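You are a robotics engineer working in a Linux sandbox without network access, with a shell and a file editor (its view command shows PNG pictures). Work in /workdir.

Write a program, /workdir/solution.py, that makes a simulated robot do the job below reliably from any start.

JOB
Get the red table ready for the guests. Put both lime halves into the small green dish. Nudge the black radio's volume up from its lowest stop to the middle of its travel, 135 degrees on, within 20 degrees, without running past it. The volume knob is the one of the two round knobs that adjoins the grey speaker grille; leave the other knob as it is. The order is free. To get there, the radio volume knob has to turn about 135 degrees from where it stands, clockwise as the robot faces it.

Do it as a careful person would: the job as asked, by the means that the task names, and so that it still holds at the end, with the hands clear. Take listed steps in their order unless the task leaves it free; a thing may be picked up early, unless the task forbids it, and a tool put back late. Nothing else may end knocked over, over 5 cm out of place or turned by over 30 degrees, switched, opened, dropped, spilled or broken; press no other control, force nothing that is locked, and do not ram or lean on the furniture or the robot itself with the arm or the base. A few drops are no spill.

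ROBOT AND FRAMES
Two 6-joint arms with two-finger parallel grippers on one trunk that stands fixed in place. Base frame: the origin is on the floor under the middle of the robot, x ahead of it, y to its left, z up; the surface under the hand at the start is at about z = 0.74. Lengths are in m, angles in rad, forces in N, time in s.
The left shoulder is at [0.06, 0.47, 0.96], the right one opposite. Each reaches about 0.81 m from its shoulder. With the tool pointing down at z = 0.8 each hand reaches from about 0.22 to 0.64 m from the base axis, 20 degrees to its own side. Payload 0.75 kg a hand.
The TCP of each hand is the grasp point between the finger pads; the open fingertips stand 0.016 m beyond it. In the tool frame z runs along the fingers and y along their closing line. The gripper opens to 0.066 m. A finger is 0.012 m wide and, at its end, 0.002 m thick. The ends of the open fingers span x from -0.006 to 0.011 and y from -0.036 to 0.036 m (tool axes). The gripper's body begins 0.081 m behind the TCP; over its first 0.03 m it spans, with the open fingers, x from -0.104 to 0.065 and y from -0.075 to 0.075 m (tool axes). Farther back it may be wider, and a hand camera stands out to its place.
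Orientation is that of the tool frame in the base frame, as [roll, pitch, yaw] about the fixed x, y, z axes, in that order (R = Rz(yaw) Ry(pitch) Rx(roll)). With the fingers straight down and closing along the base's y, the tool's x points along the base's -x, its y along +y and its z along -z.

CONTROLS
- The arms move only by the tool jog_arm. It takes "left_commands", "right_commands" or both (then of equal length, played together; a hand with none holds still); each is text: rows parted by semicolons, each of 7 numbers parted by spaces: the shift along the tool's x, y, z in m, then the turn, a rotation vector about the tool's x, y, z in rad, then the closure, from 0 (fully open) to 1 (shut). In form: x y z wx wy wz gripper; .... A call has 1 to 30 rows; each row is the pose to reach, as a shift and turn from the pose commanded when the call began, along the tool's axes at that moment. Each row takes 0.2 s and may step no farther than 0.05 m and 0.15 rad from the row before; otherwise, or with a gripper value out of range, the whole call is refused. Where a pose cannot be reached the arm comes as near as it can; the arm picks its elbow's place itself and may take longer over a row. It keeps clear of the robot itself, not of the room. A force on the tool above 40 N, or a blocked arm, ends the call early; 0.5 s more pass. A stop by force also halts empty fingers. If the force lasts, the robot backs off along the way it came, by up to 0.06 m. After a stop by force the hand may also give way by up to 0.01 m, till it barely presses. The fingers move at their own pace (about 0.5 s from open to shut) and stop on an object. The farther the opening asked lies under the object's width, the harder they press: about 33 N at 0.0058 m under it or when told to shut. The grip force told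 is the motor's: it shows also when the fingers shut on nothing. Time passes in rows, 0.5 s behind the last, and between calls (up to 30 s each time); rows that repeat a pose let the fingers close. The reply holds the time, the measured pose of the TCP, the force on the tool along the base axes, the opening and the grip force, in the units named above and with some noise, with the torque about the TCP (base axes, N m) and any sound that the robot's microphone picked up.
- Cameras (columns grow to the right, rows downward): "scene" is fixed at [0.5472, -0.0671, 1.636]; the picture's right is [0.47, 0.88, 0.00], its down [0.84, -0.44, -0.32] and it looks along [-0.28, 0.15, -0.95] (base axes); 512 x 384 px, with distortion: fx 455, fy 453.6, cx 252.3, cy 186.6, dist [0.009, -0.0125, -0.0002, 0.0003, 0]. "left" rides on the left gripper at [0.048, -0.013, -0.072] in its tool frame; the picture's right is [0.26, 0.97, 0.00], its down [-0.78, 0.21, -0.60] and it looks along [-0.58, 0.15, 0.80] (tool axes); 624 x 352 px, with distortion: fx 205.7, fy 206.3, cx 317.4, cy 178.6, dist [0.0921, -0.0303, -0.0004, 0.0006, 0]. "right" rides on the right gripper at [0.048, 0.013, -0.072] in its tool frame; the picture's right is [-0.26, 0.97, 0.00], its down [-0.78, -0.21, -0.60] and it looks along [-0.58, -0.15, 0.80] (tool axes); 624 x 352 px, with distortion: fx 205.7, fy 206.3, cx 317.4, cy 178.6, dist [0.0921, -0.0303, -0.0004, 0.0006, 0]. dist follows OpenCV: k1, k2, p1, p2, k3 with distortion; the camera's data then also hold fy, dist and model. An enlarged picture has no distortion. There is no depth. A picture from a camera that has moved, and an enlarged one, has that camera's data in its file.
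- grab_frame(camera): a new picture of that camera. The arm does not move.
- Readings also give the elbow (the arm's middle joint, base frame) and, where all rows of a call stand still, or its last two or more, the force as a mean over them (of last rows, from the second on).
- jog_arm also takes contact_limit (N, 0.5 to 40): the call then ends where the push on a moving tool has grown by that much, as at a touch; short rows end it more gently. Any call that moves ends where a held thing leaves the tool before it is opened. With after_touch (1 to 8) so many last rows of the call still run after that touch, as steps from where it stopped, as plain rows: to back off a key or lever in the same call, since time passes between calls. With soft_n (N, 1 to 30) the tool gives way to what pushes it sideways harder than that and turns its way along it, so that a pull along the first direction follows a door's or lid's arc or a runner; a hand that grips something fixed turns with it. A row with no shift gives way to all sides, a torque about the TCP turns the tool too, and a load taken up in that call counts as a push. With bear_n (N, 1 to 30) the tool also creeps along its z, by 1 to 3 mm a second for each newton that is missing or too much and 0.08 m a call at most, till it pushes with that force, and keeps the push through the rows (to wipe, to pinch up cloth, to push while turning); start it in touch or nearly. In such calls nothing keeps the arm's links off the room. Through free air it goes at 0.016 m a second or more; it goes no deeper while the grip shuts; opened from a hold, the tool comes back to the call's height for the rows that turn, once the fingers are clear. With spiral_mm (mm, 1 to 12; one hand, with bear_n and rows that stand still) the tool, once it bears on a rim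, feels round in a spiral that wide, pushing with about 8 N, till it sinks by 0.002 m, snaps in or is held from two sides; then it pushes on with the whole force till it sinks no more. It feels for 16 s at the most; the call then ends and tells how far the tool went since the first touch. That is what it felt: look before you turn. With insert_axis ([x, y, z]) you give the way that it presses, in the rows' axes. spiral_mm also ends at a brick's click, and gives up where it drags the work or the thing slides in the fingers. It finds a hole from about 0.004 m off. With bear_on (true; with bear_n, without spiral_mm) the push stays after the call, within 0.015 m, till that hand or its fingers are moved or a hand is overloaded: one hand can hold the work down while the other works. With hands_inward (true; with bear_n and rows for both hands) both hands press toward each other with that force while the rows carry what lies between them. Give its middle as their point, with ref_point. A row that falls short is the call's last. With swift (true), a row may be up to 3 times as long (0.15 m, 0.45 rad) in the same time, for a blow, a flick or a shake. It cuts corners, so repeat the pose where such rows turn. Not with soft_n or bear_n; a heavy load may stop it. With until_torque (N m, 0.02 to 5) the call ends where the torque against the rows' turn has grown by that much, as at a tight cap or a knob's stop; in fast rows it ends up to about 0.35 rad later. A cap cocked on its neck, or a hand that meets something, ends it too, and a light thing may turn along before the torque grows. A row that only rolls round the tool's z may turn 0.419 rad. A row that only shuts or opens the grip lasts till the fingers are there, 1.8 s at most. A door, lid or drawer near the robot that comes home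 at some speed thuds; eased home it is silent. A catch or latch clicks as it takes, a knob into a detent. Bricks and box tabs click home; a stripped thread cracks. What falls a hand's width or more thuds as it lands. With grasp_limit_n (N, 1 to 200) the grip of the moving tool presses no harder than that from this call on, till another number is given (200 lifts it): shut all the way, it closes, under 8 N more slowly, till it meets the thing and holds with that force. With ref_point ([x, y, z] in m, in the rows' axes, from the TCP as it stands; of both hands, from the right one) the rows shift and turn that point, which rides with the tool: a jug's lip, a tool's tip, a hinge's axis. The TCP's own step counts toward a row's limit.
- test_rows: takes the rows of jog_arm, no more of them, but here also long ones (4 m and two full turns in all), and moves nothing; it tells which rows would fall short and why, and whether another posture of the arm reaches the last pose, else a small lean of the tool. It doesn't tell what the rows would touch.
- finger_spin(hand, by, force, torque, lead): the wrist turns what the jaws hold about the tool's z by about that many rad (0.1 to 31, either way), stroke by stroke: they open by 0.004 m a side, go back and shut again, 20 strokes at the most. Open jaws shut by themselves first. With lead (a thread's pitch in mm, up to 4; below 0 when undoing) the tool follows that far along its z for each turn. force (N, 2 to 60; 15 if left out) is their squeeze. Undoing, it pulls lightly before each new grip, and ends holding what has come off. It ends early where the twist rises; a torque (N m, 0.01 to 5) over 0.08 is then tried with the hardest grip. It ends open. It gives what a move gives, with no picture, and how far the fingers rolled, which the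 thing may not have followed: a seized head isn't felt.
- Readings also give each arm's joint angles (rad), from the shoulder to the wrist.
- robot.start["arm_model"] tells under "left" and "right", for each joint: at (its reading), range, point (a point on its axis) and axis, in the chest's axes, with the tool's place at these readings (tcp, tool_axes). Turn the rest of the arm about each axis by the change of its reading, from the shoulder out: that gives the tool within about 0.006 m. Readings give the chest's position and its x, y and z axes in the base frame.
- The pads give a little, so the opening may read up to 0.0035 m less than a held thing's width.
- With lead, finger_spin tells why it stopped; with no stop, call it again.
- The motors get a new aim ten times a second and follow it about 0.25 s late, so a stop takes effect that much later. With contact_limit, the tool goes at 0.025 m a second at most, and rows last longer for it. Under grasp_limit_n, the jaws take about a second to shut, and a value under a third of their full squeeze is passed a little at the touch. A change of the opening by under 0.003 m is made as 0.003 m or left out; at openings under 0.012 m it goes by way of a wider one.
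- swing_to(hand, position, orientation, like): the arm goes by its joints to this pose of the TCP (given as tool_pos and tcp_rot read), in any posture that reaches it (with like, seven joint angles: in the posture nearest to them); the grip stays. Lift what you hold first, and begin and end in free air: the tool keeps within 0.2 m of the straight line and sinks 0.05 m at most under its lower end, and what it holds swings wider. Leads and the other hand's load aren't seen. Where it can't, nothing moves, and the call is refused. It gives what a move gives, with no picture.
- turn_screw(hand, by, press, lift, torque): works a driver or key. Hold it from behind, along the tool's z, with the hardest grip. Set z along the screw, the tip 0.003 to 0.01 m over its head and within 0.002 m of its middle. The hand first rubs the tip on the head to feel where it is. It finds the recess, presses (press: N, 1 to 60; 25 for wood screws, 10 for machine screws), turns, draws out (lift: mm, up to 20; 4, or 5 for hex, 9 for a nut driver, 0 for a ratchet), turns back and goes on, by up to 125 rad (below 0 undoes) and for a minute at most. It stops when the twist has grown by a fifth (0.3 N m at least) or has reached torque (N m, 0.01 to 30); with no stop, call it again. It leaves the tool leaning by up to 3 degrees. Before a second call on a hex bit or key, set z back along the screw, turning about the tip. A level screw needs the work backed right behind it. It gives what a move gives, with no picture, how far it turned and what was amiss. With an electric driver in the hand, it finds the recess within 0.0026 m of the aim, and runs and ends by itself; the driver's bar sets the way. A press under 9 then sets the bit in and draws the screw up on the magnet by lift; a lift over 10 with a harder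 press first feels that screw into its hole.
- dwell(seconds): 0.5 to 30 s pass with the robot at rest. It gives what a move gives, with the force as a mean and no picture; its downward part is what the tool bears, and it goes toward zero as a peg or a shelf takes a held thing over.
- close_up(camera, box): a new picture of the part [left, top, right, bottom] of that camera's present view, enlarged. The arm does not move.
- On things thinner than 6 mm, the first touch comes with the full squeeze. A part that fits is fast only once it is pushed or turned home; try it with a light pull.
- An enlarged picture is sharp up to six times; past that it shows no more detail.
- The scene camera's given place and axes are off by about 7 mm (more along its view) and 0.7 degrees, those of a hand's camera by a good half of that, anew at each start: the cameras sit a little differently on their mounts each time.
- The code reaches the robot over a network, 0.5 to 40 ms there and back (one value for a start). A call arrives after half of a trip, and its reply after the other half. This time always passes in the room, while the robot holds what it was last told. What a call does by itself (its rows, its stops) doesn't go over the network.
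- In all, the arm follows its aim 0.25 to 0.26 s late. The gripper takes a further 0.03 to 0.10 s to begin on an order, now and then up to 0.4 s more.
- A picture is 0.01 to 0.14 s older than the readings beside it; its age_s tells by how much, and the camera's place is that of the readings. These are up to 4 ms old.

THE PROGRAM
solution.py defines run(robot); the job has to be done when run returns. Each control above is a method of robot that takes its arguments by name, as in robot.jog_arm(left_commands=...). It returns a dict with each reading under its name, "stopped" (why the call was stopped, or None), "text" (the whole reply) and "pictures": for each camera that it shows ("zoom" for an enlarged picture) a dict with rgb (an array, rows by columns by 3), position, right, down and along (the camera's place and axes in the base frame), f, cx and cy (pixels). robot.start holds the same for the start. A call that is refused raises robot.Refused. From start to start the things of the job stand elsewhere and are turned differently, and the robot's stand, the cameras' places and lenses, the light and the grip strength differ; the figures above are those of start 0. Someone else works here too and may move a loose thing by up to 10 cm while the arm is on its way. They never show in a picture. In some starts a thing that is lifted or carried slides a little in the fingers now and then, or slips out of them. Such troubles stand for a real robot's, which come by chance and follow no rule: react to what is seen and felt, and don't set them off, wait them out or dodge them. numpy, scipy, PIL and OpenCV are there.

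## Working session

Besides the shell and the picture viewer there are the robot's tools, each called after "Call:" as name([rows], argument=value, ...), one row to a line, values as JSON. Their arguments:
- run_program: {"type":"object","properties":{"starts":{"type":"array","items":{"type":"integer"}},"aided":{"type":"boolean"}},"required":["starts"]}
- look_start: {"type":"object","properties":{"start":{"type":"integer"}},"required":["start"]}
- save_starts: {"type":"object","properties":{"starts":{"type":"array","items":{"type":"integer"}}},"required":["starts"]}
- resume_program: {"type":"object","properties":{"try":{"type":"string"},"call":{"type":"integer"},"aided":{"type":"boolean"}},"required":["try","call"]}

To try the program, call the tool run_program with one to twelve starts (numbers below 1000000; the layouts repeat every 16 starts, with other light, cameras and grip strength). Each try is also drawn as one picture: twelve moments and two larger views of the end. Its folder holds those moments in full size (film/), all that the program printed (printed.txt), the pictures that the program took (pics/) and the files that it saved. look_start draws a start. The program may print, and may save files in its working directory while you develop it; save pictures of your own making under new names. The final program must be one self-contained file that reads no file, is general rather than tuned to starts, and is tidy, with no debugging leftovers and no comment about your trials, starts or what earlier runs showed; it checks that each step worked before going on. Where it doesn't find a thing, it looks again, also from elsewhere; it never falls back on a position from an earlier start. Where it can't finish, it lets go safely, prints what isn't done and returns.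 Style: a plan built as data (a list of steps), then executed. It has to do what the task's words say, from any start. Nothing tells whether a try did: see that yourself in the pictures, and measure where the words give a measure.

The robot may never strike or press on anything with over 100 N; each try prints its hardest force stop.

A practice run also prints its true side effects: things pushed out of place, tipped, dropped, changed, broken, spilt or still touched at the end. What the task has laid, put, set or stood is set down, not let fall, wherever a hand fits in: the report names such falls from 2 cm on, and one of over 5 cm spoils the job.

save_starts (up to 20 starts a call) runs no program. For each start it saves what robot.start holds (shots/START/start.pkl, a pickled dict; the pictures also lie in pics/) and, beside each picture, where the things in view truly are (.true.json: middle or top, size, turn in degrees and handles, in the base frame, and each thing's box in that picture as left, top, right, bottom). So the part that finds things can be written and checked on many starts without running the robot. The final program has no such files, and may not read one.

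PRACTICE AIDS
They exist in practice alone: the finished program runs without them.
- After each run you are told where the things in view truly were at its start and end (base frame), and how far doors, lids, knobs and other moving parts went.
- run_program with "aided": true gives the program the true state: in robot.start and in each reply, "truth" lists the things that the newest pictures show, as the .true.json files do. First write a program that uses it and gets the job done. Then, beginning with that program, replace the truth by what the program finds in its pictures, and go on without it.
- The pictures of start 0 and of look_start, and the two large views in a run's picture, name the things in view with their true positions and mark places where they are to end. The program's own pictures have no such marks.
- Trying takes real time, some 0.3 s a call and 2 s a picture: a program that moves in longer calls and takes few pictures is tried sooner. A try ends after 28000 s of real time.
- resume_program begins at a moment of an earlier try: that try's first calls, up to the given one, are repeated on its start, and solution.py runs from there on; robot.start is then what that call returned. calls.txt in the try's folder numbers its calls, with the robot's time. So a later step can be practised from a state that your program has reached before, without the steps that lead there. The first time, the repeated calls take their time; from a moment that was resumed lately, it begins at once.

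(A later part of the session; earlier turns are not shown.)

Call:
run_program(starts=[10,7,17,18,19,21,27,30])

```text
start 10: the program ran to its end; ended at 214 s after 172 calls; force stops 0; side effects: none; picture: runs/011_start10/film.png
truly, at the start (base frame, m): lime half middle [0.302, -0.095, 0.75], turned -17.0 degrees; lime dish middle [0.5, 0.117, 0.76], turned 24.0 degrees; lime half middle [0.351, 0.036, 0.75], turned -150.0 degrees; radio volume knob middle [0.511, -0.202, 0.796], turned to 0.0 degrees (shut 0.0, open 270.0); radio tuning knob middle [0.511, -0.249, 0.796], turned to 0.0 degrees (shut 0.0, open 270.0); domino 1-3 middle [0.42, -0.336, 0.744], turned 91.0 degrees; radio middle [0.562, -0.15, 0.836], turned -90.0 degrees; domino 6-6 middle [0.48, -0.336, 0.744], turned 86.0 degrees; domino 1-2 middle [0.42, -0.37, 0.744], turned 93.0 degrees; domino 3-3 middle [0.36, -0.336, 0.744], turned 87.0 degrees; domino 0-1 middle [0.48, -0.37, 0.744], turned 88.0 degrees; domino 1-6 middle [0.36, -0.37, 0.744], turned 89.0 degrees; domino 0-6 middle [0.42, -0.404, 0.744], turned 86.0 degrees; domino 0-2 middle [0.48, -0.404, 0.744], turned 90.0 degrees; domino 4-5 middle [0.36, -0.404, 0.744], turned 91.0 degrees; domino 0-4 middle [0.3, -0.336, 0.744], turned 92.0 degrees
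truly, at the end (base frame, m): lime half middle [0.518, 0.114, 0.764], turned 63.0 degrees; lime dish middle [0.501, 0.116, 0.76], turned 23.0 degrees; lime half middle [0.494, 0.117, 0.754], turned -139.0 degrees; radio volume knob middle [0.512, -0.202, 0.796], turned to 129.9 degrees (shut 0.0, open 270.0); domino 2-4 middle [0.3, -0.438, 0.744], turned 89.0 degrees; domino 0-0 middle [0.3, -0.404, 0.744], turned 87.0 degrees; domino 2-6 middle [0.3, -0.472, 0.744], turned 91.0 degrees; domino 4-6 middle [0.3, -0.37, 0.744], turned 94.0 degrees; domino 3-5 middle [0.3, -0.506, 0.744], turned 93.0 degrees; domino 3-4 middle [0.36, -0.438, 0.744], turned 93.0 degrees; domino 0-4 middle [0.3, -0.336, 0.744], turned 92.0 degrees; domino 4-5 middle [0.36, -0.404, 0.744], turned 91.0 degrees; domino 2-5 middle [0.36, -0.472, 0.744], turned 86.0 degrees; domino 1-6 middle [0.36, -0.37, 0.744], turned 89.0 degrees; domino 0-3 middle [0.3, -0.54, 0.744], turned 86.0 degrees; domino 2-3 middle [0.36, -0.506, 0.744], turned 88.0 degrees
truly, parts that move: radio volume knob turns from 0 (shut) to 270 (open) degrees: 0 at the start, 0 to 129.9 on the way, 129.9 at the end; radio tuning knob turns from 0 (shut) to 270 (open) degrees: 0 at the start, 0 to 0 on the way, 0 at the end
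second: the left  4 (left hand): the held thing left the tool; 
second: the left  7 (left hand): the held thing left the tool;

start 7: the program ran to its end; ended at 757 s after 474 calls; force stops 0; side effects: none; picture: runs/011_start7/film.png
truly, at the start (base frame, m): lime half middle [0.38, -0.09, 0.75], turned -144.0 degrees; lime dish middle [0.373, 0.159, 0.76], turned -157.0 degrees; lime half middle [0.267, 0.107, 0.75], turned 111.0 degrees; radio volume knob middle [0.461, -0.202, 0.796], turned to 0.0 degrees (shut 0.0, open 270.0); radio middle [0.512, -0.15, 0.836], turned -90.0 degrees; radio tuning knob middle [0.461, -0.249, 0.796], turned to 0.0 degrees (shut 0.0, open 270.0); domino 3-3 middle [0.31, -0.336, 0.744], turned 87.0 degrees; domino 1-3 middle [0.37, -0.336, 0.744], turned 91.0 degrees; domino 0-4 middle [0.25, -0.336, 0.744], turned 92.0 degrees; domino 6-6 middle [0.43, -0.336, 0.744], turned 86.0 degrees; domino 1-6 middle [0.31, -0.37, 0.744], turned 89.0 degrees; domino 1-2 middle [0.37, -0.37, 0.744], turned 93.0 degrees; domino 4-6 middle [0.25, -0.37, 0.744], turned 94.0 degrees; domino 0-1 middle [0.43, -0.37, 0.744], turned 88.0 degrees; domino 4-5 middle [0.31, -0.404, 0.744], turned 91.0 degrees; domino 0-6 middle [0.37, -0.404, 0.744], turned 86.0 degrees
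truly, at the end (base frame, m): lime half middle [0.39, -0.121, 0.75], turned -128.0 degrees; lime dish middle [0.368, 0.069, 0.76], turned -158.0 degrees; lime half middle [0.364, 0.067, 0.754], turned 70.0 degrees; radio volume knob middle [0.46, -0.202, 0.796], turned to 129.4 degrees (shut 0.0, open 270.0); domino 0-0 middle [0.25, -0.404, 0.744], turned 87.0 degrees; domino 2-4 middle [0.25, -0.438, 0.744], turned 89.0 degrees; domino 4-5 middle [0.31, -0.404, 0.744], turned 91.0 degrees; domino 3-4 middle [0.31, -0.438, 0.744], turned 93.0 degrees; domino 4-6 middle [0.25, -0.37, 0.744], turned 94.0 degrees; domino 2-6 middle [0.25, -0.472, 0.744], turned 91.0 degrees; domino 1-6 middle [0.31, -0.37, 0.744], turned 89.0 degrees; domino 2-5 middle [0.31, -0.472, 0.744], turned 86.0 degrees; domino 0-4 middle [0.25, -0.336, 0.744], turned 92.0 degrees; domino 3-5 middle [0.25, -0.506, 0.744], turned 93.0 degrees; domino 3-3 middle [0.31, -0.336, 0.744], turned 87.0 degrees; domino 2-3 middle [0.31, -0.506, 0.744], turned 88.0 degrees
truly, parts that move: radio volume knob turns from 0 (shut) to 270 (open) degrees: 0 at the start, 0 to 129.4 on the way, 129.4 at the end; radio tuning knob turns from 0 (shut) to 270 (open) degrees: 0 at the start, 0 to 0 on the way, 0 at the end
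second: the right arm has no clear way
second: the right  1 (right hand): the held thing left the tool; 
second: the right arm has no clear way
second: the right  5 (right hand): the held thing left the tool; 
second: the right arm has no clear way
second: the right arm has no clear way
second: the right  1 (right hand): the held thing left the tool; 
second: the right arm has no clear way
second: the right arm has no clear way
second: the right arm has no clear way
second: the right arm has no clear way
second: the right arm has no clear way
second: the right arm has no clear way
NOT DONE: second (the right arm has no clear way)
both lime halves still in the dish: the right arm has no clear way
both lime halves still in the dish: the right arm has no clear way
both lime halves still in the dish: the right  7 (right hand): the held thing left the too
both lime halves still in the dish: the right arm has no clear way
both lime halves still in the dish: the right  7 (right hand): the held thing left the too
both lime halves still in the dish: the right arm has no clear way
NOT DONE: both lime halves still in the dish (the right arm has no clear way)

start 17: the program ran to its end; ended at 156 s after 132 calls; force stops 0; side effects: none; picture: runs/011_start17/film.png
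truly, at the start (base frame, m): lime half middle [0.3, -0.122, 0.75], turned -173.0 degrees; lime dish middle [0.472, 0.157, 0.76], turned -180.0 degrees; lime half middle [0.334, 0.15, 0.75], turned 117.0 degrees; radio volume knob middle [0.511, -0.202, 0.796], turned to 0.0 degrees (shut 0.0, open 270.0); radio middle [0.562, -0.15, 0.836], turned -90.0 degrees; radio tuning knob middle [0.511, -0.249, 0.796], turned to 0.0 degrees (shut 0.0, open 270.0); domino 3-3 middle [0.36, -0.336, 0.744], turned 87.0 degrees; domino 0-4 middle [0.3, -0.336, 0.744], turned 92.0 degrees; domino 1-3 middle [0.42, -0.336, 0.744], turned 91.0 degrees; domino 1-6 middle [0.36, -0.37, 0.744], turned 89.0 degrees; domino 4-6 middle [0.3, -0.37, 0.744], turned 94.0 degrees; domino 6-6 middle [0.48, -0.336, 0.744], turned 86.0 degrees; domino 1-2 middle [0.42, -0.37, 0.744], turned 93.0 degrees; domino 4-5 middle [0.36, -0.404, 0.744], turned 91.0 degrees; domino 0-0 middle [0.3, -0.404, 0.744], turned 87.0 degrees; domino 0-1 middle [0.48, -0.37, 0.744], turned 88.0 degrees
truly, at the end (base frame, m): lime half middle [0.455, 0.162, 0.764], turned -101.0 degrees; lime dish middle [0.471, 0.158, 0.76], turned -179.0 degrees; lime half middle [0.478, 0.157, 0.754], turned 127.0 degrees; radio volume knob middle [0.512, -0.201, 0.796], turned to 134.1 degrees (shut 0.0, open 270.0); domino 2-4 middle [0.3, -0.438, 0.744], turned 89.0 degrees; domino 0-0 middle [0.3, -0.404, 0.744], turned 87.0 degrees; domino 2-6 middle [0.3, -0.472, 0.744], turned 91.0 degrees; domino 4-6 middle [0.3, -0.37, 0.744], turned 94.0 degrees; domino 3-5 middle [0.3, -0.506, 0.744], turned 93.0 degrees; domino 0-4 middle [0.3, -0.336, 0.744], turned 92.0 degrees; domino 3-4 middle [0.36, -0.438, 0.744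], turned 93.0 degrees; domino 4-5 middle [0.36, -0.404, 0.744], turned 91.0 degrees; domino 2-5 middle [0.36, -0.472, 0.744], turned 86.0 degrees; domino 1-6 middle [0.36, -0.37, 0.744], turned 89.0 degrees; domino 0-3 middle [0.3, -0.54, 0.744], turned 86.0 degrees; domino 2-3 middle [0.36, -0.506, 0.744], turned 88.0 degrees
truly, parts that move: radio volume knob turns from 0 (shut) to 270 (open) degrees: 0 at the start, 0 to 134.3 on the way, 134.1 at the end; radio tuning knob turns from 0 (shut) to 270 (open) degrees: 0 at the start, 0 to 0 on the way, 0 at the end
first: the half is no longer where it was seen

start 18: the program ran to its end; ended at 263 s after 184 calls; force stops 0; side effects: none; picture: runs/011_start18/film.png
truly, at the start (base frame, m): lime half middle [0.476, 0.018, 0.75], turned 14.0 degrees; lime dish middle [0.534, 0.205, 0.76], turned -79.0 degrees; lime half middle [0.329, -0.025, 0.75], turned -161.0 degrees; radio volume knob middle [0.561, -0.152, 0.796], turned to 0.0 degrees (shut 0.0, open 270.0); radio tuning knob middle [0.561, -0.199, 0.796], turned to 0.0 degrees (shut 0.0, open 270.0); domino 3-3 middle [0.41, -0.286, 0.744], turned 87.0 degrees; domino 0-4 middle [0.35, -0.286, 0.744], turned 92.0 degrees; domino 1-3 middle [0.47, -0.286, 0.744], turned 91.0 degrees; radio middle [0.612, -0.1, 0.836], turned -90.0 degrees; domino 1-6 middle [0.41, -0.32, 0.744], turned 89.0 degrees; domino 4-6 middle [0.35, -0.32, 0.744], turned 94.0 degrees; domino 1-2 middle [0.47, -0.32, 0.744], turned 93.0 degrees; domino 6-6 middle [0.53, -0.286, 0.744], turned 86.0 degrees; domino 4-5 middle [0.41, -0.354, 0.744], turned 91.0 degrees; domino 0-0 middle [0.35, -0.354, 0.744], turned 87.0 degrees; domino 0-6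 middle [0.47, -0.354, 0.744], turned 86.0 degrees
truly, at the end (base frame, m): lime half middle [0.53, 0.001, 0.75], turned 15.0 degrees; lime dish middle [0.533, 0.203, 0.76], turned -79.0 degrees; lime half middle [0.528, 0.201, 0.754], turned -143.0 degrees; radio volume knob middle [0.562, -0.148, 0.796], turned to 129.0 degrees (shut 0.0, open 270.0); domino 2-6 middle [0.35, -0.422, 0.744], turned 91.0 degrees; domino 3-5 middle [0.35, -0.456, 0.744], turned 93.0 degrees; domino 2-4 middle [0.35, -0.388, 0.744], turned 89.0 degrees; domino 0-3 middle [0.35, -0.49, 0.744], turned 86.0 degrees; domino 0-0 middle [0.35, -0.354, 0.744], turned 87.0 degrees; domino 4-6 middle [0.35, -0.32, 0.744], turned 94.0 degrees; domino 2-5 middle [0.41, -0.422, 0.744], turned 86.0 degrees; domino 2-3 middle [0.41, -0.456, 0.744], turned 88.0 degrees; domino 3-4 middle [0.41, -0.388, 0.744], turned 93.0 degrees; domino 1-1 middle [0.41, -0.49, 0.744], turned 90.0 degrees; domino 4-5 middle [0.41, -0.354, 0.744], turned 91.0 degrees; domino 0-4 middle [0.35, -0.286, 0.744], turned 92.0 degrees
truly, parts that move: radio volume knob turns from 0 (shut) to 270 (open) degrees: 0 at the start, 0 to 129 on the way, 129 at the end; radio tuning knob turns from 0 (shut) to 270 (open) degrees: 0 at the start, 0 to 0 on the way, 0 at the end
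second: the half is no longer where it was seen
second: a half or the dish is out of reach
second: a half or the dish is out of reach
second: a half or the dish is out of reach
second: a half or the dish is out of reach
second: a half or the dish is out of reach
second: a half or the dish is out of reach
second: a half or the dish is out of reach
second: a half or the dish is out of reach
second: a half or the dish is out of reach
NOT DONE: second (a half or the dish is out of reach)
both lime halves still in the dish: a half or the dish is out of reach
both lime halves still in the dish: a half or the dish is out of reach
both lime halves still in the dish: a half or the dish is out of reach
both lime halves still in the dish: a half or the dish is out of reach
NOT DONE: both lime halves still in the dish (a half or the dish is out of reach)

start 19: the program ran to its end; ended at 249 s after 151 calls; force stops 0; side effects: none; picture: runs/011_start19/film.png
truly, at the start (base frame, m): lime half middle [0.33, -0.038, 0.75], turned 82.0 degrees; lime dish middle [0.493, 0.094, 0.76], turned 30.0 degrees; lime half middle [0.266, 0.098, 0.75], turned 47.0 degrees; radio volume knob middle [0.511, -0.202, 0.796], turned to 0.0 degrees (shut 0.0, open 270.0); radio middle [0.562, -0.15, 0.836], turned -90.0 degrees; radio tuning knob middle [0.511, -0.249, 0.796], turned to 0.0 degrees (shut 0.0, open 270.0); domino 3-3 middle [0.36, -0.336, 0.744], turned 87.0 degrees; domino 1-3 middle [0.42, -0.336, 0.744], turned 91.0 degrees; domino 0-4 middle [0.3, -0.336, 0.744], turned 92.0 degrees; domino 6-6 middle [0.48, -0.336, 0.744], turned 86.0 degrees; domino 1-6 middle [0.36, -0.37, 0.744], turned 89.0 degrees; domino 1-2 middle [0.42, -0.37,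 0.744], turned 93.0 degrees; domino 4-6 middle [0.3, -0.37, 0.744], turned 94.0 degrees; domino 0-1 middle [0.48, -0.37, 0.744], turned 88.0 degrees; domino 4-5 middle [0.36, -0.404, 0.744], turned 91.0 degrees; domino 0-6 middle [0.42, -0.404, 0.744], turned 86.0 degrees
truly, at the end (base frame, m): lime half middle [0.475, 0.107, 0.776], turned 120.0 degrees; lime dish middle [0.494, 0.1, 0.76], turned 32.0 degrees; lime half middle [0.502, 0.098, 0.754], turned 171.0 degrees; radio volume knob middle [0.512, -0.202, 0.796], turned to 129.4 degrees (shut 0.0, open 270.0); domino 2-4 middle [0.3, -0.438, 0.744], turned 89.0 degrees; domino 0-0 middle [0.3, -0.404, 0.744], turned 87.0 degrees; domino 2-6 middle [0.3, -0.472, 0.744], turned 91.0 degrees; domino 4-6 middle [0.3, -0.37, 0.744], turned 94.0 degrees; domino 3-5 middle [0.3, -0.506, 0.744], turned 93.0 degrees; domino 3-4 middle [0.36, -0.438, 0.744], turned 93.0 degrees; domino 4-5 middle [0.36, -0.404, 0.744], turned 91.0 degrees; domino 0-4 middle [0.3, -0.336, 0.744], turned 92.0 degrees; domino 2-5 middle [0.36, -0.472, 0.744], turned 86.0 degrees; domino 1-6 middle [0.36, -0.37, 0.744], turned 89.0 degrees; domino 0-3 middle [0.3, -0.54, 0.744], turned 86.0 degrees; domino 2-3 middle [0.36, -0.506, 0.744], turned 88.0 degrees
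truly, parts that move: radio volume knob turns from 0 (shut) to 270 (open) degrees: 0 at the start, 0 to 129.4 on the way, 129.4 at the end; radio tuning knob turns from 0 (shut) to 270 (open) degrees: 0 at the start, 0 to 0 on the way, 0 at the end
first: the half is no longer where it was seen

start 21: the program ran to its end; ended at 253 s after 174 calls; force stops 0; side effects: none; picture: runs/011_start21/film.png
truly, at the start (base frame, m): lime half middle [0.366, -0.074, 0.75], turned 49.0 degrees; lime dish middle [0.391, 0.207, 0.76], turned 119.0 degrees; lime half middle [0.264, 0.212, 0.75], turned 105.0 degrees; radio volume knob middle [0.461, -0.152, 0.796], turned to 0.0 degrees (shut 0.0, open 270.0); radio middle [0.512, -0.1, 0.836], turned -90.0 degrees; radio tuning knob middle [0.461, -0.199, 0.796], turned to 0.0 degrees (shut 0.0, open 270.0); domino 1-3 middle [0.37, -0.286, 0.744], turned 91.0 degrees; domino 3-3 middle [0.31, -0.286, 0.744], turned 87.0 degrees; domino 6-6 middle [0.43, -0.286, 0.744], turned 86.0 degrees; domino 0-4 middle [0.25, -0.286, 0.744], turned 92.0 degrees; domino 1-2 middle [0.37, -0.32, 0.744], turned 93.0 degrees; domino 1-6 middle [0.31, -0.32, 0.744], turned 89.0 degrees; domino 0-1 middle [0.43, -0.32, 0.744], turned 88.0 degrees; domino 4-6 middle [0.25, -0.32, 0.744], turned 94.0 degrees; domino 0-6 middle [0.37, -0.354, 0.744], turned 86.0 degrees; domino 4-5 middle [0.31, -0.354, 0.744], turned 91.0 degrees
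truly, at the end (base frame, m): lime half middle [0.405, 0.204, 0.764], turned 85.0 degrees; lime dish middle [0.389, 0.207, 0.76], turned 121.0 degrees; lime half middle [0.383, 0.212, 0.754], turned 91.0 degrees; radio volume knob middle [0.46, -0.15, 0.796], turned to 134.4 degrees (shut 0.0, open 270.0); domino 2-6 middle [0.25, -0.422, 0.744], turned 91.0 degrees; domino 2-4 middle [0.25, -0.388, 0.744], turned 89.0 degrees; domino 3-5 middle [0.25, -0.456, 0.744], turned 93.0 degrees; domino 2-5 middle [0.31, -0.422, 0.744], turned 86.0 degrees; domino 3-4 middle [0.31, -0.388, 0.744], turned 93.0 degrees; domino 2-3 middle [0.31, -0.456, 0.744], turned 88.0 degrees; domino 0-0 middle [0.25, -0.354, 0.744], turned 87.0 degrees; domino 0-3 middle [0.25, -0.49, 0.744], turned 86.0 degrees; domino 4-5 middle [0.31, -0.354, 0.744], turned 91.0 degrees; domino 1-1 middle [0.31, -0.49, 0.744], turned 90.0 degrees; domino 4-4 middle [0.37, -0.422, 0.744], turned 90.0 degrees; domino 4-6 middle [0.25, -0.32, 0.744], turned 94.0 degrees
truly, parts that move: radio volume knob turns from 0 (shut) to 270 (open) degrees: 0 at the start, 0 to 134.4 on the way, 134.4 at the end; radio tuning knob turns from 0 (shut) to 270 (open) degrees: 0 at the start, 0 to 0 on the way, 0 at the end
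first: the half is no longer where it was seen
first: the left  3 (left hand): the held thing left the tool; 
first: the left  1 (left hand): the held thing left the tool; 
second: the left  10 (left hand): the held thing left the tool; 
second: the left  16 (left hand): the held thing left the tool;

start 27: the program ran to its end; ended at 144 s after 119 calls; force stops 0; side effects: none; picture: runs/011_start27/film.png
truly, at the start (base frame, m): lime half middle [0.257, -0.06, 0.75], turned 72.0 degrees; lime dish middle [0.467, 0.126, 0.76], turned 178.0 degrees; lime half middle [0.34, 0.14, 0.75], turned 179.0 degrees; radio volume knob middle [0.461, -0.202, 0.796], turned to 0.0 degrees (shut 0.0, open 270.0); radio middle [0.512, -0.15, 0.836], turned -90.0 degrees; radio tuning knob middle [0.461, -0.249, 0.796], turned to 0.0 degrees (shut 0.0, open 270.0); domino 1-3 middle [0.37, -0.336, 0.744], turned 91.0 degrees; domino 6-6 middle [0.43, -0.336, 0.744], turned 86.0 degrees; domino 3-3 middle [0.31, -0.336, 0.744], turned 87.0 degrees; domino 1-2 middle [0.37, -0.37, 0.744], turned 93.0 degrees; domino 0-1 middle [0.43, -0.37, 0.744], turned 88.0 degrees; domino 1-6 middle [0.31, -0.37, 0.744], turned 89.0 degrees; domino 0-4 middle [0.25, -0.336, 0.744], turned 92.0 degrees; domino 0-6 middle [0.37, -0.404, 0.744], turned 86.0 degrees; domino 0-2 middle [0.43, -0.404, 0.744], turned 90.0 degrees; domino 4-6 middle [0.25, -0.37, 0.744], turned 94.0 degrees
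truly, at the end (base frame, m): lime half middle [0.488, 0.12, 0.764], turned 146.0 degrees; lime dish middle [0.472, 0.124, 0.76], turned 177.0 degrees; lime half middle [0.466, 0.126, 0.754], turned -174.0 degrees; radio volume knob middle [0.461, -0.202, 0.796], turned to 128.5 degrees (shut 0.0, open 270.0); domino 2-4 middle [0.25, -0.438, 0.744], turned 89.0 degrees; domino 0-0 middle [0.25, -0.404, 0.744], turned 87.0 degrees; domino 3-4 middle [0.31, -0.438, 0.744], turned 93.0 degrees; domino 4-5 middle [0.31, -0.404, 0.744], turned 91.0 degrees; domino 2-6 middle [0.25, -0.472, 0.744], turned 91.0 degrees; domino 4-6 middle [0.25, -0.37, 0.744], turned 94.0 degrees; domino 2-5 middle [0.31, -0.472, 0.744], turned 86.0 degrees; domino 1-6 middle [0.31, -0.37, 0.744], turned 89.0 degrees; domino 3-5 middle [0.25, -0.506, 0.744], turned 93.0 degrees; domino 2-3 middle [0.31, -0.506, 0.744], turned 88.0 degrees; domino 0-4 middle [0.25, -0.336, 0.744], turned 92.0 degrees; domino 3-3 middle [0.31, -0.336, 0.744], turned 87.0 degrees
truly, parts that move: radio volume knob turns from 0 (shut) to 270 (open) degrees: 0 at the start, 0 to 128.5 on the way, 128.5 at the end; radio tuning knob turns from 0 (shut) to 270 (open) degrees: 0 at the start, 0 to 0 on the way, 0 at the end

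start 30: the program ran to its end; ended at 552 s after 309 calls; force stops 0; side effects: none; picture: runs/011_start30/film.png
truly, at the start (base frame, m): lime half middle [0.362, -0.101, 0.75], turned 44.0 degrees; lime dish middle [0.426, 0.008, 0.76], turned 68.0 degrees; lime half middle [0.297, 0.057, 0.75], turned 37.0 degrees; radio volume knob middle [0.511, -0.202, 0.796], turned to 0.0 degrees (shut 0.0, open 270.0); radio tuning knob middle [0.511, -0.249, 0.796], turned to 0.0 degrees (shut 0.0, open 270.0); radio middle [0.562, -0.15, 0.836], turned -90.0 degrees; domino 0-4 middle [0.3, -0.336, 0.744], turned 92.0 degrees; domino 3-3 middle [0.36, -0.336, 0.744], turned 87.0 degrees; domino 1-3 middle [0.42, -0.336, 0.744], turned 91.0 degrees; domino 4-6 middle [0.3, -0.37, 0.744], turned 94.0 degrees; domino 1-6 middle [0.36, -0.37, 0.744], turned 89.0 degrees; domino 1-2 middle [0.42, -0.37, 0.744], turned 93.0 degrees; domino 6-6 middle [0.48, -0.336, 0.744], turned 86.0 degrees; domino 0-0 middle [0.3, -0.404, 0.744], turned 87.0 degrees; domino 4-5 middle [0.36, -0.404, 0.744], turned 91.0 degrees; domino 0-6 middle [0.42, -0.404, 0.744], turned 86.0 degrees
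truly, at the end (base frame, m): lime half middle [0.429, 0.012, 0.754], turned 28.0 degrees; lime dish middle [0.433, 0.015, 0.76], turned 58.0 degrees; lime half middle [0.454, 0.027, 0.767], turned 113.0 degrees; radio volume knob middle [0.511, -0.201, 0.796], turned to 132.0 degrees (shut 0.0, open 270.0); domino 2-4 middle [0.3, -0.438, 0.744], turned 89.0 degrees; domino 0-0 middle [0.3, -0.404, 0.744], turned 87.0 degrees; domino 2-6 middle [0.3, -0.472, 0.744], turned 91.0 degrees; domino 4-6 middle [0.3, -0.37, 0.744], turned 94.0 degrees; domino 3-5 middle [0.3, -0.506, 0.744], turned 93.0 degrees; domino 3-4 middle [0.36, -0.438, 0.744], turned 93.0 degrees; domino 4-5 middle [0.36, -0.404, 0.744], turned 91.0 degrees; domino 0-4 middle [0.3, -0.336, 0.744], turned 92.0 degrees; domino 2-5 middle [0.36, -0.472, 0.744], turned 86.0 degrees; domino 1-6 middle [0.36, -0.37, 0.744], turned 89.0 degrees; domino 0-3 middle [0.3, -0.54, 0.744], turned 86.0 degrees; domino 2-3 middle [0.36, -0.506, 0.744], turned 88.0 degrees
truly, parts that move: radio volume knob turns from 0 (shut) to 270 (open) degrees: 0 at the start, 0 to 132 on the way, 132 at the end; radio tuning knob turns from 0 (shut) to 270 (open) degrees: 0 at the start, 0 to 0 on the way, 0 at the end
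first: the half is no longer where it was seen
first: the right  1 (right hand): the held thing left the tool; 
first: the right  3 (right hand): the held thing left the tool; 
first: the right  4 (right hand): the held thing left the tool; 
first: the right  4 (right hand): the held thing left the tool; 
first: the right  6 (right hand): the held thing left the tool; 
second: a half or the dish is out of reach
both lime halves still in the dish: a half or the dish is out of reach
both lime halves still in the dish: a half or the dish is out of reach
both lime halves still in the dish: a half or the dish is out of reach
both lime halves still in the dish: a half or the dish is out of reach
NOT DONE: both lime halves still in the dish (a half or the dish is out of reach)
```

```bash
cd /workdir; ls; ls dev runs; wc -l dev/p*.py; cat dev/build.sh dev/brief.sh
```

```text
__pycache__
dev
m0.png
m1.png
m2.png
m3.png
pics
runs
shots
solution.py
start0
summ.py
v.png
dev:
an1.py
an10.py
an11.py
an12.py
an13.py
an2.py
an3.py
an4.py
an5.py
an6.py
an7.py
an8.py
an9.py
base0.py
brief.sh
build.sh
dbg.py
ed.py
kin.py
load.py
mont.py
p1_core.py
p2_vision.py
p3_room.py
p4_job.py
show.py
v0.pkl
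x_flip.py

runs:
002_start0
003_start0
003_start8
004_start0
005_start15
006_start15
007_start8
008_start0
008_start13
008_start4
008_start7
009_start0
010_start0
010_start10
010_start6
011_start10
011_start17
011_start18
011_start19
011_start21
011_start27
011_start30
011_start7
  265 dev/p1_core.py
  377 dev/p2_vision.py
  142 dev/p3_room.py
  503 dev/p4_job.py
 1287 total
cd /workdir
if [ "$1" = clean ]; then cat dev/p[0-9]_*.py > solution.py; else cat dev/p[0-9]_*.py $1 dev/dbg.py > solution.py; fi
python3 -m py_compile solution.py
# brief view of logs
for d in "$@"; do echo "== $d"; grep -E "> pick|twist|grip . .*\(0, [0-9]|carry|resting|pointer|## [^d]|left the tool|hand_over|stopped" $d/log.txt | sed -e 's/ *pointer_angle #[0-9]*/ a/; s/ grip \(.\) [0-9.]* (0, \([0-9.]\{1,4\}\)[0-9]*)/ g\2/; s/ twist \[[^]]*\]/ tw/; s/ mv . \([0-9.]*\) .* w \([0-9.]*\) stopped in row \([0-9]*\).*held thing.*/ SLIP t\1 r\3/; s/resting_place #[0-9]*/rp/; s/carry yaw/c/; s/\.0 tilt//' | cut -c1-70 | tr '\n' ';' | sed 's/> pick/\n>/g; s/  */ /g'; echo; done
```

```bash
cd /workdir; cat dev/p1_core.py
```

```text
from dataclasses import dataclass
from itertools import product

import cv2
import numpy as np
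from scipy.ndimage import map_coordinates
from scipy.optimize import least_squares
from scipy.spatial.transform import Rotation

TABLE = 0.74
LIME_RADIUS, LIME_HEIGHT = 0.0205, 0.0187
DISH_RADIUS, DISH_HEIGHT = 0.050, 0.041
DISH_WALL = ([0.027, 0.034, 0.042, 0.0465], [0.004, 0.013, 0.027, 0.041])  # radii, heights
OPEN, RELEASE, TIP_LENGTH, TIP_HALF_WIDTH = 0.066, 0.046, 0.016, 0.006
LIME_FORCE, KNOB_FORCE = 6, 14
VOLUME_TURN = 135.0

# The radio's frame: origin in the volume knob's face, x into the radio, z up.
KNOB_RADIUS, KNOB_SPACING, KNOB_HEIGHT, POINTER_RISE = 0.0131, 0.0468, 0.056, 0.001
RADIO_DARK_BOX = np.array([(0.0135, -0.080, -0.035), (0.101, 0.178, 0.097)])
GRILLE = np.array([[0.0136, 0.0324, -0.0276], [0.0136, 0.1634, -0.0276],
                   [0.0136, 0.1634, 0.0808], [0.0136, 0.0324, 0.0808]])

PARK = np.array([0.27, 0.42, 1.03])
UP = np.array([0.0, 0.0, 1.0])
DOWN = np.diag([-1.0, 1.0, -1.0])


class Trouble(Exception):
    """A step cannot be finished as it was begun."""


class Missed(Trouble):
    """A grasp did not take."""


class Stopped(Trouble):
    """The robot ended a move early."""


# ---------------------------------------------------------------- geometry

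def rot(vector):
    return cv2.Rodrigues(np.asarray(vector, float))[0]


def rotvec(matrix):
    return Rotation.from_matrix(matrix).as_rotvec()


def unit(vector):
    return vector / np.linalg.norm(vector, axis=-1, keepdims=True)


def tool_axes(yaw=0.0, tilt=0.0, roll=0.0):
    """Fingers down, swung forward about their closing line by tilt; degrees."""
    yaw, tilt, roll = np.radians([yaw, tilt, roll])
    return rot([0, 0, yaw]) @ rot([0, -tilt, 0]) @ DOWN @ rot([0, 0, roll])


class Camera:
    """A picture with its pinhole model; lens distortion is taken out."""

    def __init__(self, picture):
        self.rgb = np.ascontiguousarray(picture["rgb"], np.uint8)
        self.position = np.array(picture["position"], float)
        axes = np.column_stack([picture[k] for k in ("right", "down", "along")])
        self.axes = Rotation.from_matrix(axes).as_matrix()
        self.focal = np.array([picture["f"], picture.get("fy", picture["f"])], float)
        self.centre = np.array([picture["cx"], picture["cy"]], float)
        self.size = np.array(self.rgb.shape[1::-1])
        if "dist" in picture:
            matrix = np.eye(3)
            matrix[[0, 1], [0, 1]], matrix[:2, 2] = self.focal, self.centre
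            self.rgb = cv2.undistort(self.rgb, matrix, np.array(picture["dist"], float))

    def project(self, points):
        local = (np.asarray(points) - self.position) @ self.axes
        return self.centre + self.focal * local[..., :2] / np.maximum(local[..., 2:], 1e-3)

    def rays(self, pixels):
        flat = (np.asarray(pixels, float) - self.centre) / self.focal
        return unit(np.concatenate([flat, np.ones_like(flat[..., :1])], -1)) @ self.axes.T

    def on_level(self, pixels, height):
        rays = self.rays(pixels)
        return self.position + rays * (height - self.position[2]) / np.minimum(rays[..., 2:], -1e-3)

    def inside(self, pixels, margin=2):
        return np.all((pixels >= margin) & (pixels <= self.size - 1 - margin), axis=-1)


# -------------------------------------------------------------------- arms

class Chain:
    """Forward and inverse kinematics from the robot's own arm model."""

    def __init__(self, start, hand):
        model = start["arm_model"][hand]
        chest = np.array(start["chest position"])
        self.used = [i for i, axis in enumerate(model["axis"]) if np.linalg.norm(axis) > 0.5]
        self.at = np.array(model["at"])[self.used]
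        self.limits = np.array(model["range"])[self.used]
        self.points = np.array(model["point"])[self.used] + chest
        self.axes = unit(np.array(model["axis"])[self.used])
        self.tcp = np.array(model["tcp"]) + chest
        self.tool = Rotation.from_matrix(np.array(model["tool_axes"]).T).as_matrix()
        self.shoulder, elbow, _, wrist = self.points[1:5]
        self.stretch = np.linalg.norm(elbow - self.shoulder) + np.linalg.norm(wrist - elbow)
        self.hand_length = np.linalg.norm(self.tcp - wrist)

    def slack(self, position, axes):
        """How much farther the arm could stretch from this pose."""
        return self.stretch - np.linalg.norm(position - self.hand_length * axes[:, 2] - self.shoulder)

    def forward(self, q):
        """The TCP, the tool's axes, and each joint's point and axis."""
        turn, shift, points, axes = np.eye(3), np.zeros(3), [], []
        for point, axis, angle in zip(self.points, self.axes, q - self.at):
            points.append(turn @ point + shift)
            axes.append(turn @ axis)
            turn = turn @ rot(axis * angle)
            shift = points[-1] - turn @ point
        return turn @ self.tcp + shift, turn @ self.tool, np.array(points), np.array(axes)

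    def inverse(self, position, axes, seed, margin=0.0):
        """Joint angles near seed for this pose, or None where it is out of reach."""
        q = np.array(seed, float)
        for _ in range(40):
            p, r, points, joint_axes = self.forward(q)
            error = np.r_[position - p, rotvec(axes @ r.T)]
            if np.abs(error).max() < 2e-5:
                within = (q > self.limits[:, 0] + margin) & (q < self.limits[:, 1] - margin)
                return q if within.all() else None
            jac = np.vstack([np.cross(joint_axes, p - points).T, joint_axes.T])
            step = np.linalg.solve(jac.T @ jac + 1e-6 * np.eye(6), jac.T @ error)
            q += step * min(1.0, 0.4 / np.abs(step).max())
        return None


class Arm:
    """One arm with its hand and hand camera.

    Each joint trails its command by a friction band. The band is learnt from
    the moves made, and the command leads by it in the direction of travel.
    twist is how the hand is truly turned from its reading, about base axes, and
    mount is how far its camera sits from the stated place; pictures give both.
    """

    BAND = np.array([0.004, 0.017, 0.010, 0.005, 0.006, 0.007])

    def __init__(self, robot, hand):
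        self.robot, self.hand = robot, hand
        self.side = 1.0 if hand == "left" else -1.0
        self.chain = Chain(robot.start, hand)
        self.band = np.array([-self.BAND, self.BAND])
        self.twist, self.mount = np.eye(3), None
        self.closure, self.load = 0.0, None
        self.read(robot.start)
        self.aim = self.q.copy()
        self.lens = Camera(robot.start["pictures"][hand])
        self.lens_place = self.r.T @ (self.lens.position - self.p)
        self.lens_axes = self.r.T @ self.lens.axes

    def read(self, reply):
        self.reply = reply
        self.p = np.array(reply[self.hand + "_tool_pos"])
        read = Rotation.from_euler("xyz", reply[self.hand + "_tcp_rot"]).as_matrix()
        self.r = self.twist @ read
        q = np.array(reply[self.hand + "_joint angles"])[self.chain.used]
        exact = self.chain.inverse(self.p, read, q, -0.1)
        self.q = exact if exact is not None and np.abs(exact - q).max() < 0.03 else q
        self.width = reply[self.hand + "_gripper_width"]

    def joint_path(self, poses, step=0.03):
        """Joint angles along straight lines through the poses, or None if out of reach."""
        q, p, r, path = self.q, self.p, self.r, []
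        for goal, axes in poses:
            turn = rotvec(r.T @ axes)
            count = int(np.ceil(max(np.linalg.norm(goal - p) / step,
                                    np.linalg.norm(turn) / min(4 * step, 0.1), 1)))
            for part in np.arange(1, count + 1) / count:
                before = q
                q = self.chain.inverse(p + part * (goal - p), self.twist.T @ r @ rot(part * turn), q, 0.03)
                if q is None or np.abs(q - before).max() > 0.6:
                    return None
                path.append(q)
            p, r = goal, axes
        return path

    def follow(self, poses, step=0.03, free=True):
        """Goes through the poses; free tells that nothing is touched on the way."""
        path = self.joint_path(poses, step)
        if path is None:
            raise Trouble(f"the {self.hand} arm cannot reach")
        lead, before, aims = self.aim - self.q, self.q, []
        for q in path:
            last, before = q - before, q
            share = np.minimum(np.abs(last) / 0.003, 1)
            lead = lead + share * (np.where(last > 0, self.band[1], self.band[0]) - lead)
            aims.append(q + lead)
        for first in range(0, len(aims), 30):
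            self.play(aims[first:first + 30])
        if free:
            for joint in np.flatnonzero(np.abs(last) > 0.006):
                side = int(last[joint] > 0)
                self.band[side, joint] += 0.8 * (self.aim[joint] - self.q[joint] - self.band[side, joint])

    def move(self, position, axes, step=0.03, within=0.01):
        """A move through free air, repeated until the readings are that near."""
        for _ in range(4):
            self.follow([(position, axes)], step)
            if np.linalg.norm(self.p - position) < within:
                return

    def play(self, aims, **options):
        p, r = self.chain.forward(self.aim)[:2]
        rows = []
        for aim in aims:
            goal, axes = self.chain.forward(aim)[:2]
            row = (*(r.T @ (goal - p)), *rotvec(r.T @ axes), self.closure)
            rows.append(" ".join(f"{value:.5f}" for value in row))
        self.read(self.robot.jog_arm(**{self.hand + "_commands": ";".join(rows)}, **options))
        self.aim = aims[-1]
        if self.reply["stopped"] or np.abs(self.aim - self.q).max() > 0.12:
            self.aim, self.band = self.q.copy(), np.array([-self.BAND, self.BAND])
            raise Stopped(f"the {self.hand} arm stopped: {self.reply['stopped'] or 'it fell short'}")

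    def grip(self, width, force=200):
        """Sets the opening; with width 0 the fingers shut on a thing with that force."""
        self.closure = float(np.clip(1 - width / OPEN, 0, 1))
        self.play([self.aim], grasp_limit_n=force)

    def aimed(self, camera):
        """Gives a picture of the hand camera the place and axes that it truly has."""
        offset = 0 if self.mount is None else self.mount
        camera.position = self.p + self.r @ (self.lens_place + offset)
        camera.axes = self.r @ self.lens_axes
        return camera

    def look(self, point, radius):
        return self.aimed(zoom(self.robot, self.hand, self.aimed(self.lens), point, radius))

    def learn_twist(self, first, second):
        """From two sightings (TCP, thing) of one thing at rest; returns the turn this makes."""
        true = second[0] - first[0]
        seen = (first[1] - first[0]) - (second[1] - second[0])
        turn = rot(np.cross(unit(seen), unit(true)))
        twist = turn @ self.twist
        if (np.linalg.norm(true) < 0.04 or abs(np.linalg.norm(seen) / np.linalg.norm(true) - 1) > 0.1
                or seen @ true < 0 or np.linalg.norm(rotvec(twist)) > 0.2):
            return np.eye(3)
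        self.twist = twist
        self.read(self.reply)
        return turn


def zoom(robot, name, camera, point, radius):
    """An enlarged picture that holds a ball of that radius about the point."""
    depth = max((point - camera.position) @ camera.axes[:, 2], 0.02)
    half = camera.size / camera.size[1] * camera.focal[0] * radius / depth
    half = np.clip(half, camera.size / 12, camera.size / 2)
    middle = np.clip(camera.project(point), half, camera.size - half)
    box = [int(round(value)) for value in (*(middle - half), *(middle + half))]
    return Camera(robot.close_up(camera=name, box=box)["pictures"]["zoom"])
```

```bash
cd /workdir; cat dev/p3_room.py
```

```text
# --------------------------------------------------------------- clearance

def box_points(low, high):
    sides = [np.linspace(a, b, int(np.ceil((b - a) / 0.028)) + 1) for a, b in zip(low, high)]
    return np.array(list(product(*sides)))


def box_distance(points, low, high):
    beyond = np.maximum(low - points, points - high)
    return np.linalg.norm(np.maximum(beyond, 0), axis=1) + np.minimum(beyond.max(axis=1), 0)


def finger_points(width):
    """Corners of the tapering fingers in the tool frame."""
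    return np.array([(edge * (TIP_HALF_WIDTH + 0.37 * back),
                      side * (width / 2 + outer * (0.002 + 0.42 * back)), TIP_LENGTH - back)
                     for back in np.arange(0, 0.067, 0.006)
                     for edge, side, outer in product((-1, 1), (-1, 1), (0, 1))])


HAND_BODY = np.vstack([box_points(*box) for box in (
    ((-0.030, -0.078, -0.097), (0.030, 0.078, -0.072)),
    ((0.030, -0.025, -0.090), (0.065, 0.025, -0.060)),
    ((-0.115, -0.028, -0.135), (-0.030, 0.028, -0.085)),
    ((-0.035, -0.035, -0.240), (0.035, 0.035, -0.100)))])
RADIO_BOXES = np.array([((0.013, -0.078, -0.060), (0.102, 0.182, 0.096)),
                        ((-0.001, -0.062, -0.015), (0.016, 0.015, 0.015)),
                        ((0.048, -0.040, 0.090), (0.070, 0.145, 0.137))])
TRUNK_BOX = np.array([(-0.5, -0.7, 0.0), (0.185, 0.7, 0.83)])


class Room:
    """Where the things were last seen, and how much room a hand has among them."""

    def __init__(self):
        self.radio = self.dish = self.bare = None
        self.limes, self.lying = [], np.zeros(3)

    def clearance(self, position, axes, width, spare=None):
        """The hand's least distance from all things but spare, less what is unsure."""
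        points = position + np.vstack([HAND_BODY, finger_points(width)]) @ axes.T
        gaps = [box_distance(points, *TRUNK_BOX).min(), points[:len(HAND_BODY), 2].min() - TABLE]
        if self.radio is not None:
            local = (points - self.radio[0]) @ self.radio[1]
            gaps += [box_distance(local, *box).min() - 0.012 for box in RADIO_BOXES]
        things = [(lime.foot, LIME_RADIUS, lime.surface()[:, 2].max())
                  for lime in self.limes if lime is not spare]
        if self.dish is not None and self.dish is not spare:
            things.append((self.dish, DISH_RADIUS + 0.002, DISH_HEIGHT))
        for centre, radius, height in things:
            aside = np.linalg.norm((points - centre)[:, :2], axis=1) - radius
            gaps.append(np.maximum(aside, points[:, 2] - TABLE - height).min())
        return min(gaps)

    def cluttered(self, points):
        """The share of these points of the table that is not bare in the scene picture."""
        camera, image = self.bare
        return np.mean(sample(image, camera.project(points)) < 0.35)

    def stances(self, arm, spot, width, spare=None):
        """For each tilt, the best (merit, yaw) that brings the fingertips to spot.

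        spare is the thing at spot; a leaning half is taken along its level diameter.
        """
        away = spot - arm.chain.shoulder
        bearing = np.degrees(np.arctan2(away[1], away[0]))
        dome = unit(spare.frame()[1][:, 2]) if isinstance(spare, Half) else UP
        best = {}
        for tilt in range(-24, 41, 8):
            ranked = []
            for yaw in range(-150, 151, 10):
                axes = tool_axes(yaw, tilt)
                poses = [spot - (TIP_LENGTH + back) * axes[:, 2] for back in (0, 0.06, 0.12)]
                slack = min(arm.chain.slack(pose, axes) for pose in poses)
                askew = abs(dome @ axes[:, 1])
                if slack > 0.028 and askew < 0.45:
                    room = min(self.clearance(pose, axes, width, spare) for pose in poses)
                    tips = spot + np.outer([-0.040, -0.035, -0.030, 0.030, 0.035, 0.040], axes[:, 1])
                    cost = (0.0003 * abs(tilt) + 0.00003 * abs(yaw - bearing / 2) + 0.5 * max(0.05 - slack, 0)
                            + 0.05 * askew + (0.02 * self.cluttered(tips) if width == OPEN else 0))
                    ranked.append((min(room, 0.03) - cost, yaw, poses, room))
            for merit, yaw, poses, room in sorted(ranked, key=lambda entry: -entry[0]):
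                if room > -0.005 and all(
                        arm.chain.inverse(pose, tool_axes(yaw, tilt), arm.chain.at, 0.15) is not None
                        for pose in poses):
                    best[tilt] = (merit, yaw)
                    break
        return best

    def route(self, arm, goal, axes, spare=None, lifts=(0.0, 0.03, 0.07, 0.12, 0.18)):
        """Poses that lead to the goal: the least detour that keeps clear."""
        wanted = min(0.02, self.clearance(arm.p, arm.r, arm.width, spare) - 0.003,
                     self.clearance(goal, axes, arm.width, spare) - 0.003)
        pulls = [np.zeros(3)] + [size * unit(np.array(way)) for size in (0.05, 0.10)
                                 for way in ((-1.0, 0, 0), (-0.6, arm.side, 0))]
        best = (-0.015, None)
        for lift, pull in sorted(product(lifts, pulls), key=lambda d: d[0] + np.linalg.norm(d[1])):
            poses = [(goal, axes)]
            if lift or pull.any():
                top = max(min(arm.p[2], goal[2]) + lift, 0)
                poses = [(np.r_[(p + pull)[:2], max(p[2], top)], r)
                         for p, r in ((arm.p, arm.r), (goal, axes))] + poses
            path = arm.joint_path(poses)
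            if path is None:
                continue
            stops = [arm.chain.forward(q)[:2] for q in path]
            if min(arm.chain.slack(p, r) for p, r in stops) < min(0.018, arm.chain.slack(arm.p, arm.r) - 0.003):
                continue
            room = min(self.clearance(p, arm.twist @ r, arm.width, spare) for p, r in stops) - wanted
            if room >= 0:
                return poses
            best = max(best, (room, poses), key=lambda entry: entry[0])
        if best[1] is None:
            raise Trouble(f"the {arm.hand} arm has no clear way")
        return best[1]


def resting_place(axes, load, lying):
    """Where, from the dish's foot, the held half's foot goes low and leaves the other room.

    lying is the place of the half that is already there, or None.
    """
    points = np.vstack([load.surface, finger_points(RELEASE) - load.place]) @ axes.T
    steps = np.arange(-0.024, 0.0241, 0.002)
    spots = np.array([(x, y, 0.0) for x, y in product(steps, steps) if np.hypot(x, y) < 0.0245])
    placed = spots[:, None] + points
    floor = np.interp(np.linalg.norm(placed[..., :2], axis=-1) + 0.001, *DISH_WALL)
    if lying is not None:
        off = np.linalg.norm((placed - lying)[..., :2], axis=-1) / (LIME_RADIUS + 0.001)
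        dome = DISH_WALL[1][0] + LIME_HEIGHT * np.sqrt(np.maximum(1 - off ** 2, 0))
        floor = np.maximum(floor, np.where(off < 1, dome, 0))
    spots[:, 2] = (floor - placed[..., 2]).max(axis=1)
    apart = np.linalg.norm((spots - (0 if lying is None else lying))[:, :2], axis=1)
    return spots[np.argmin(spots[:, 2] - 0.6 * apart)]


def best_put(stances, held_tilt):
    """The (merit, yaw, tilt) over the dish that keeps the half near level and the rim in view."""
    return max(((merit - 0.0005 * abs(tilt - held_tilt) - 0.0015 * max(tilt - 16, 0), yaw, tilt)
                for tilt, (merit, yaw) in stances.items() if abs(tilt - held_tilt) <= 32), default=None)
```

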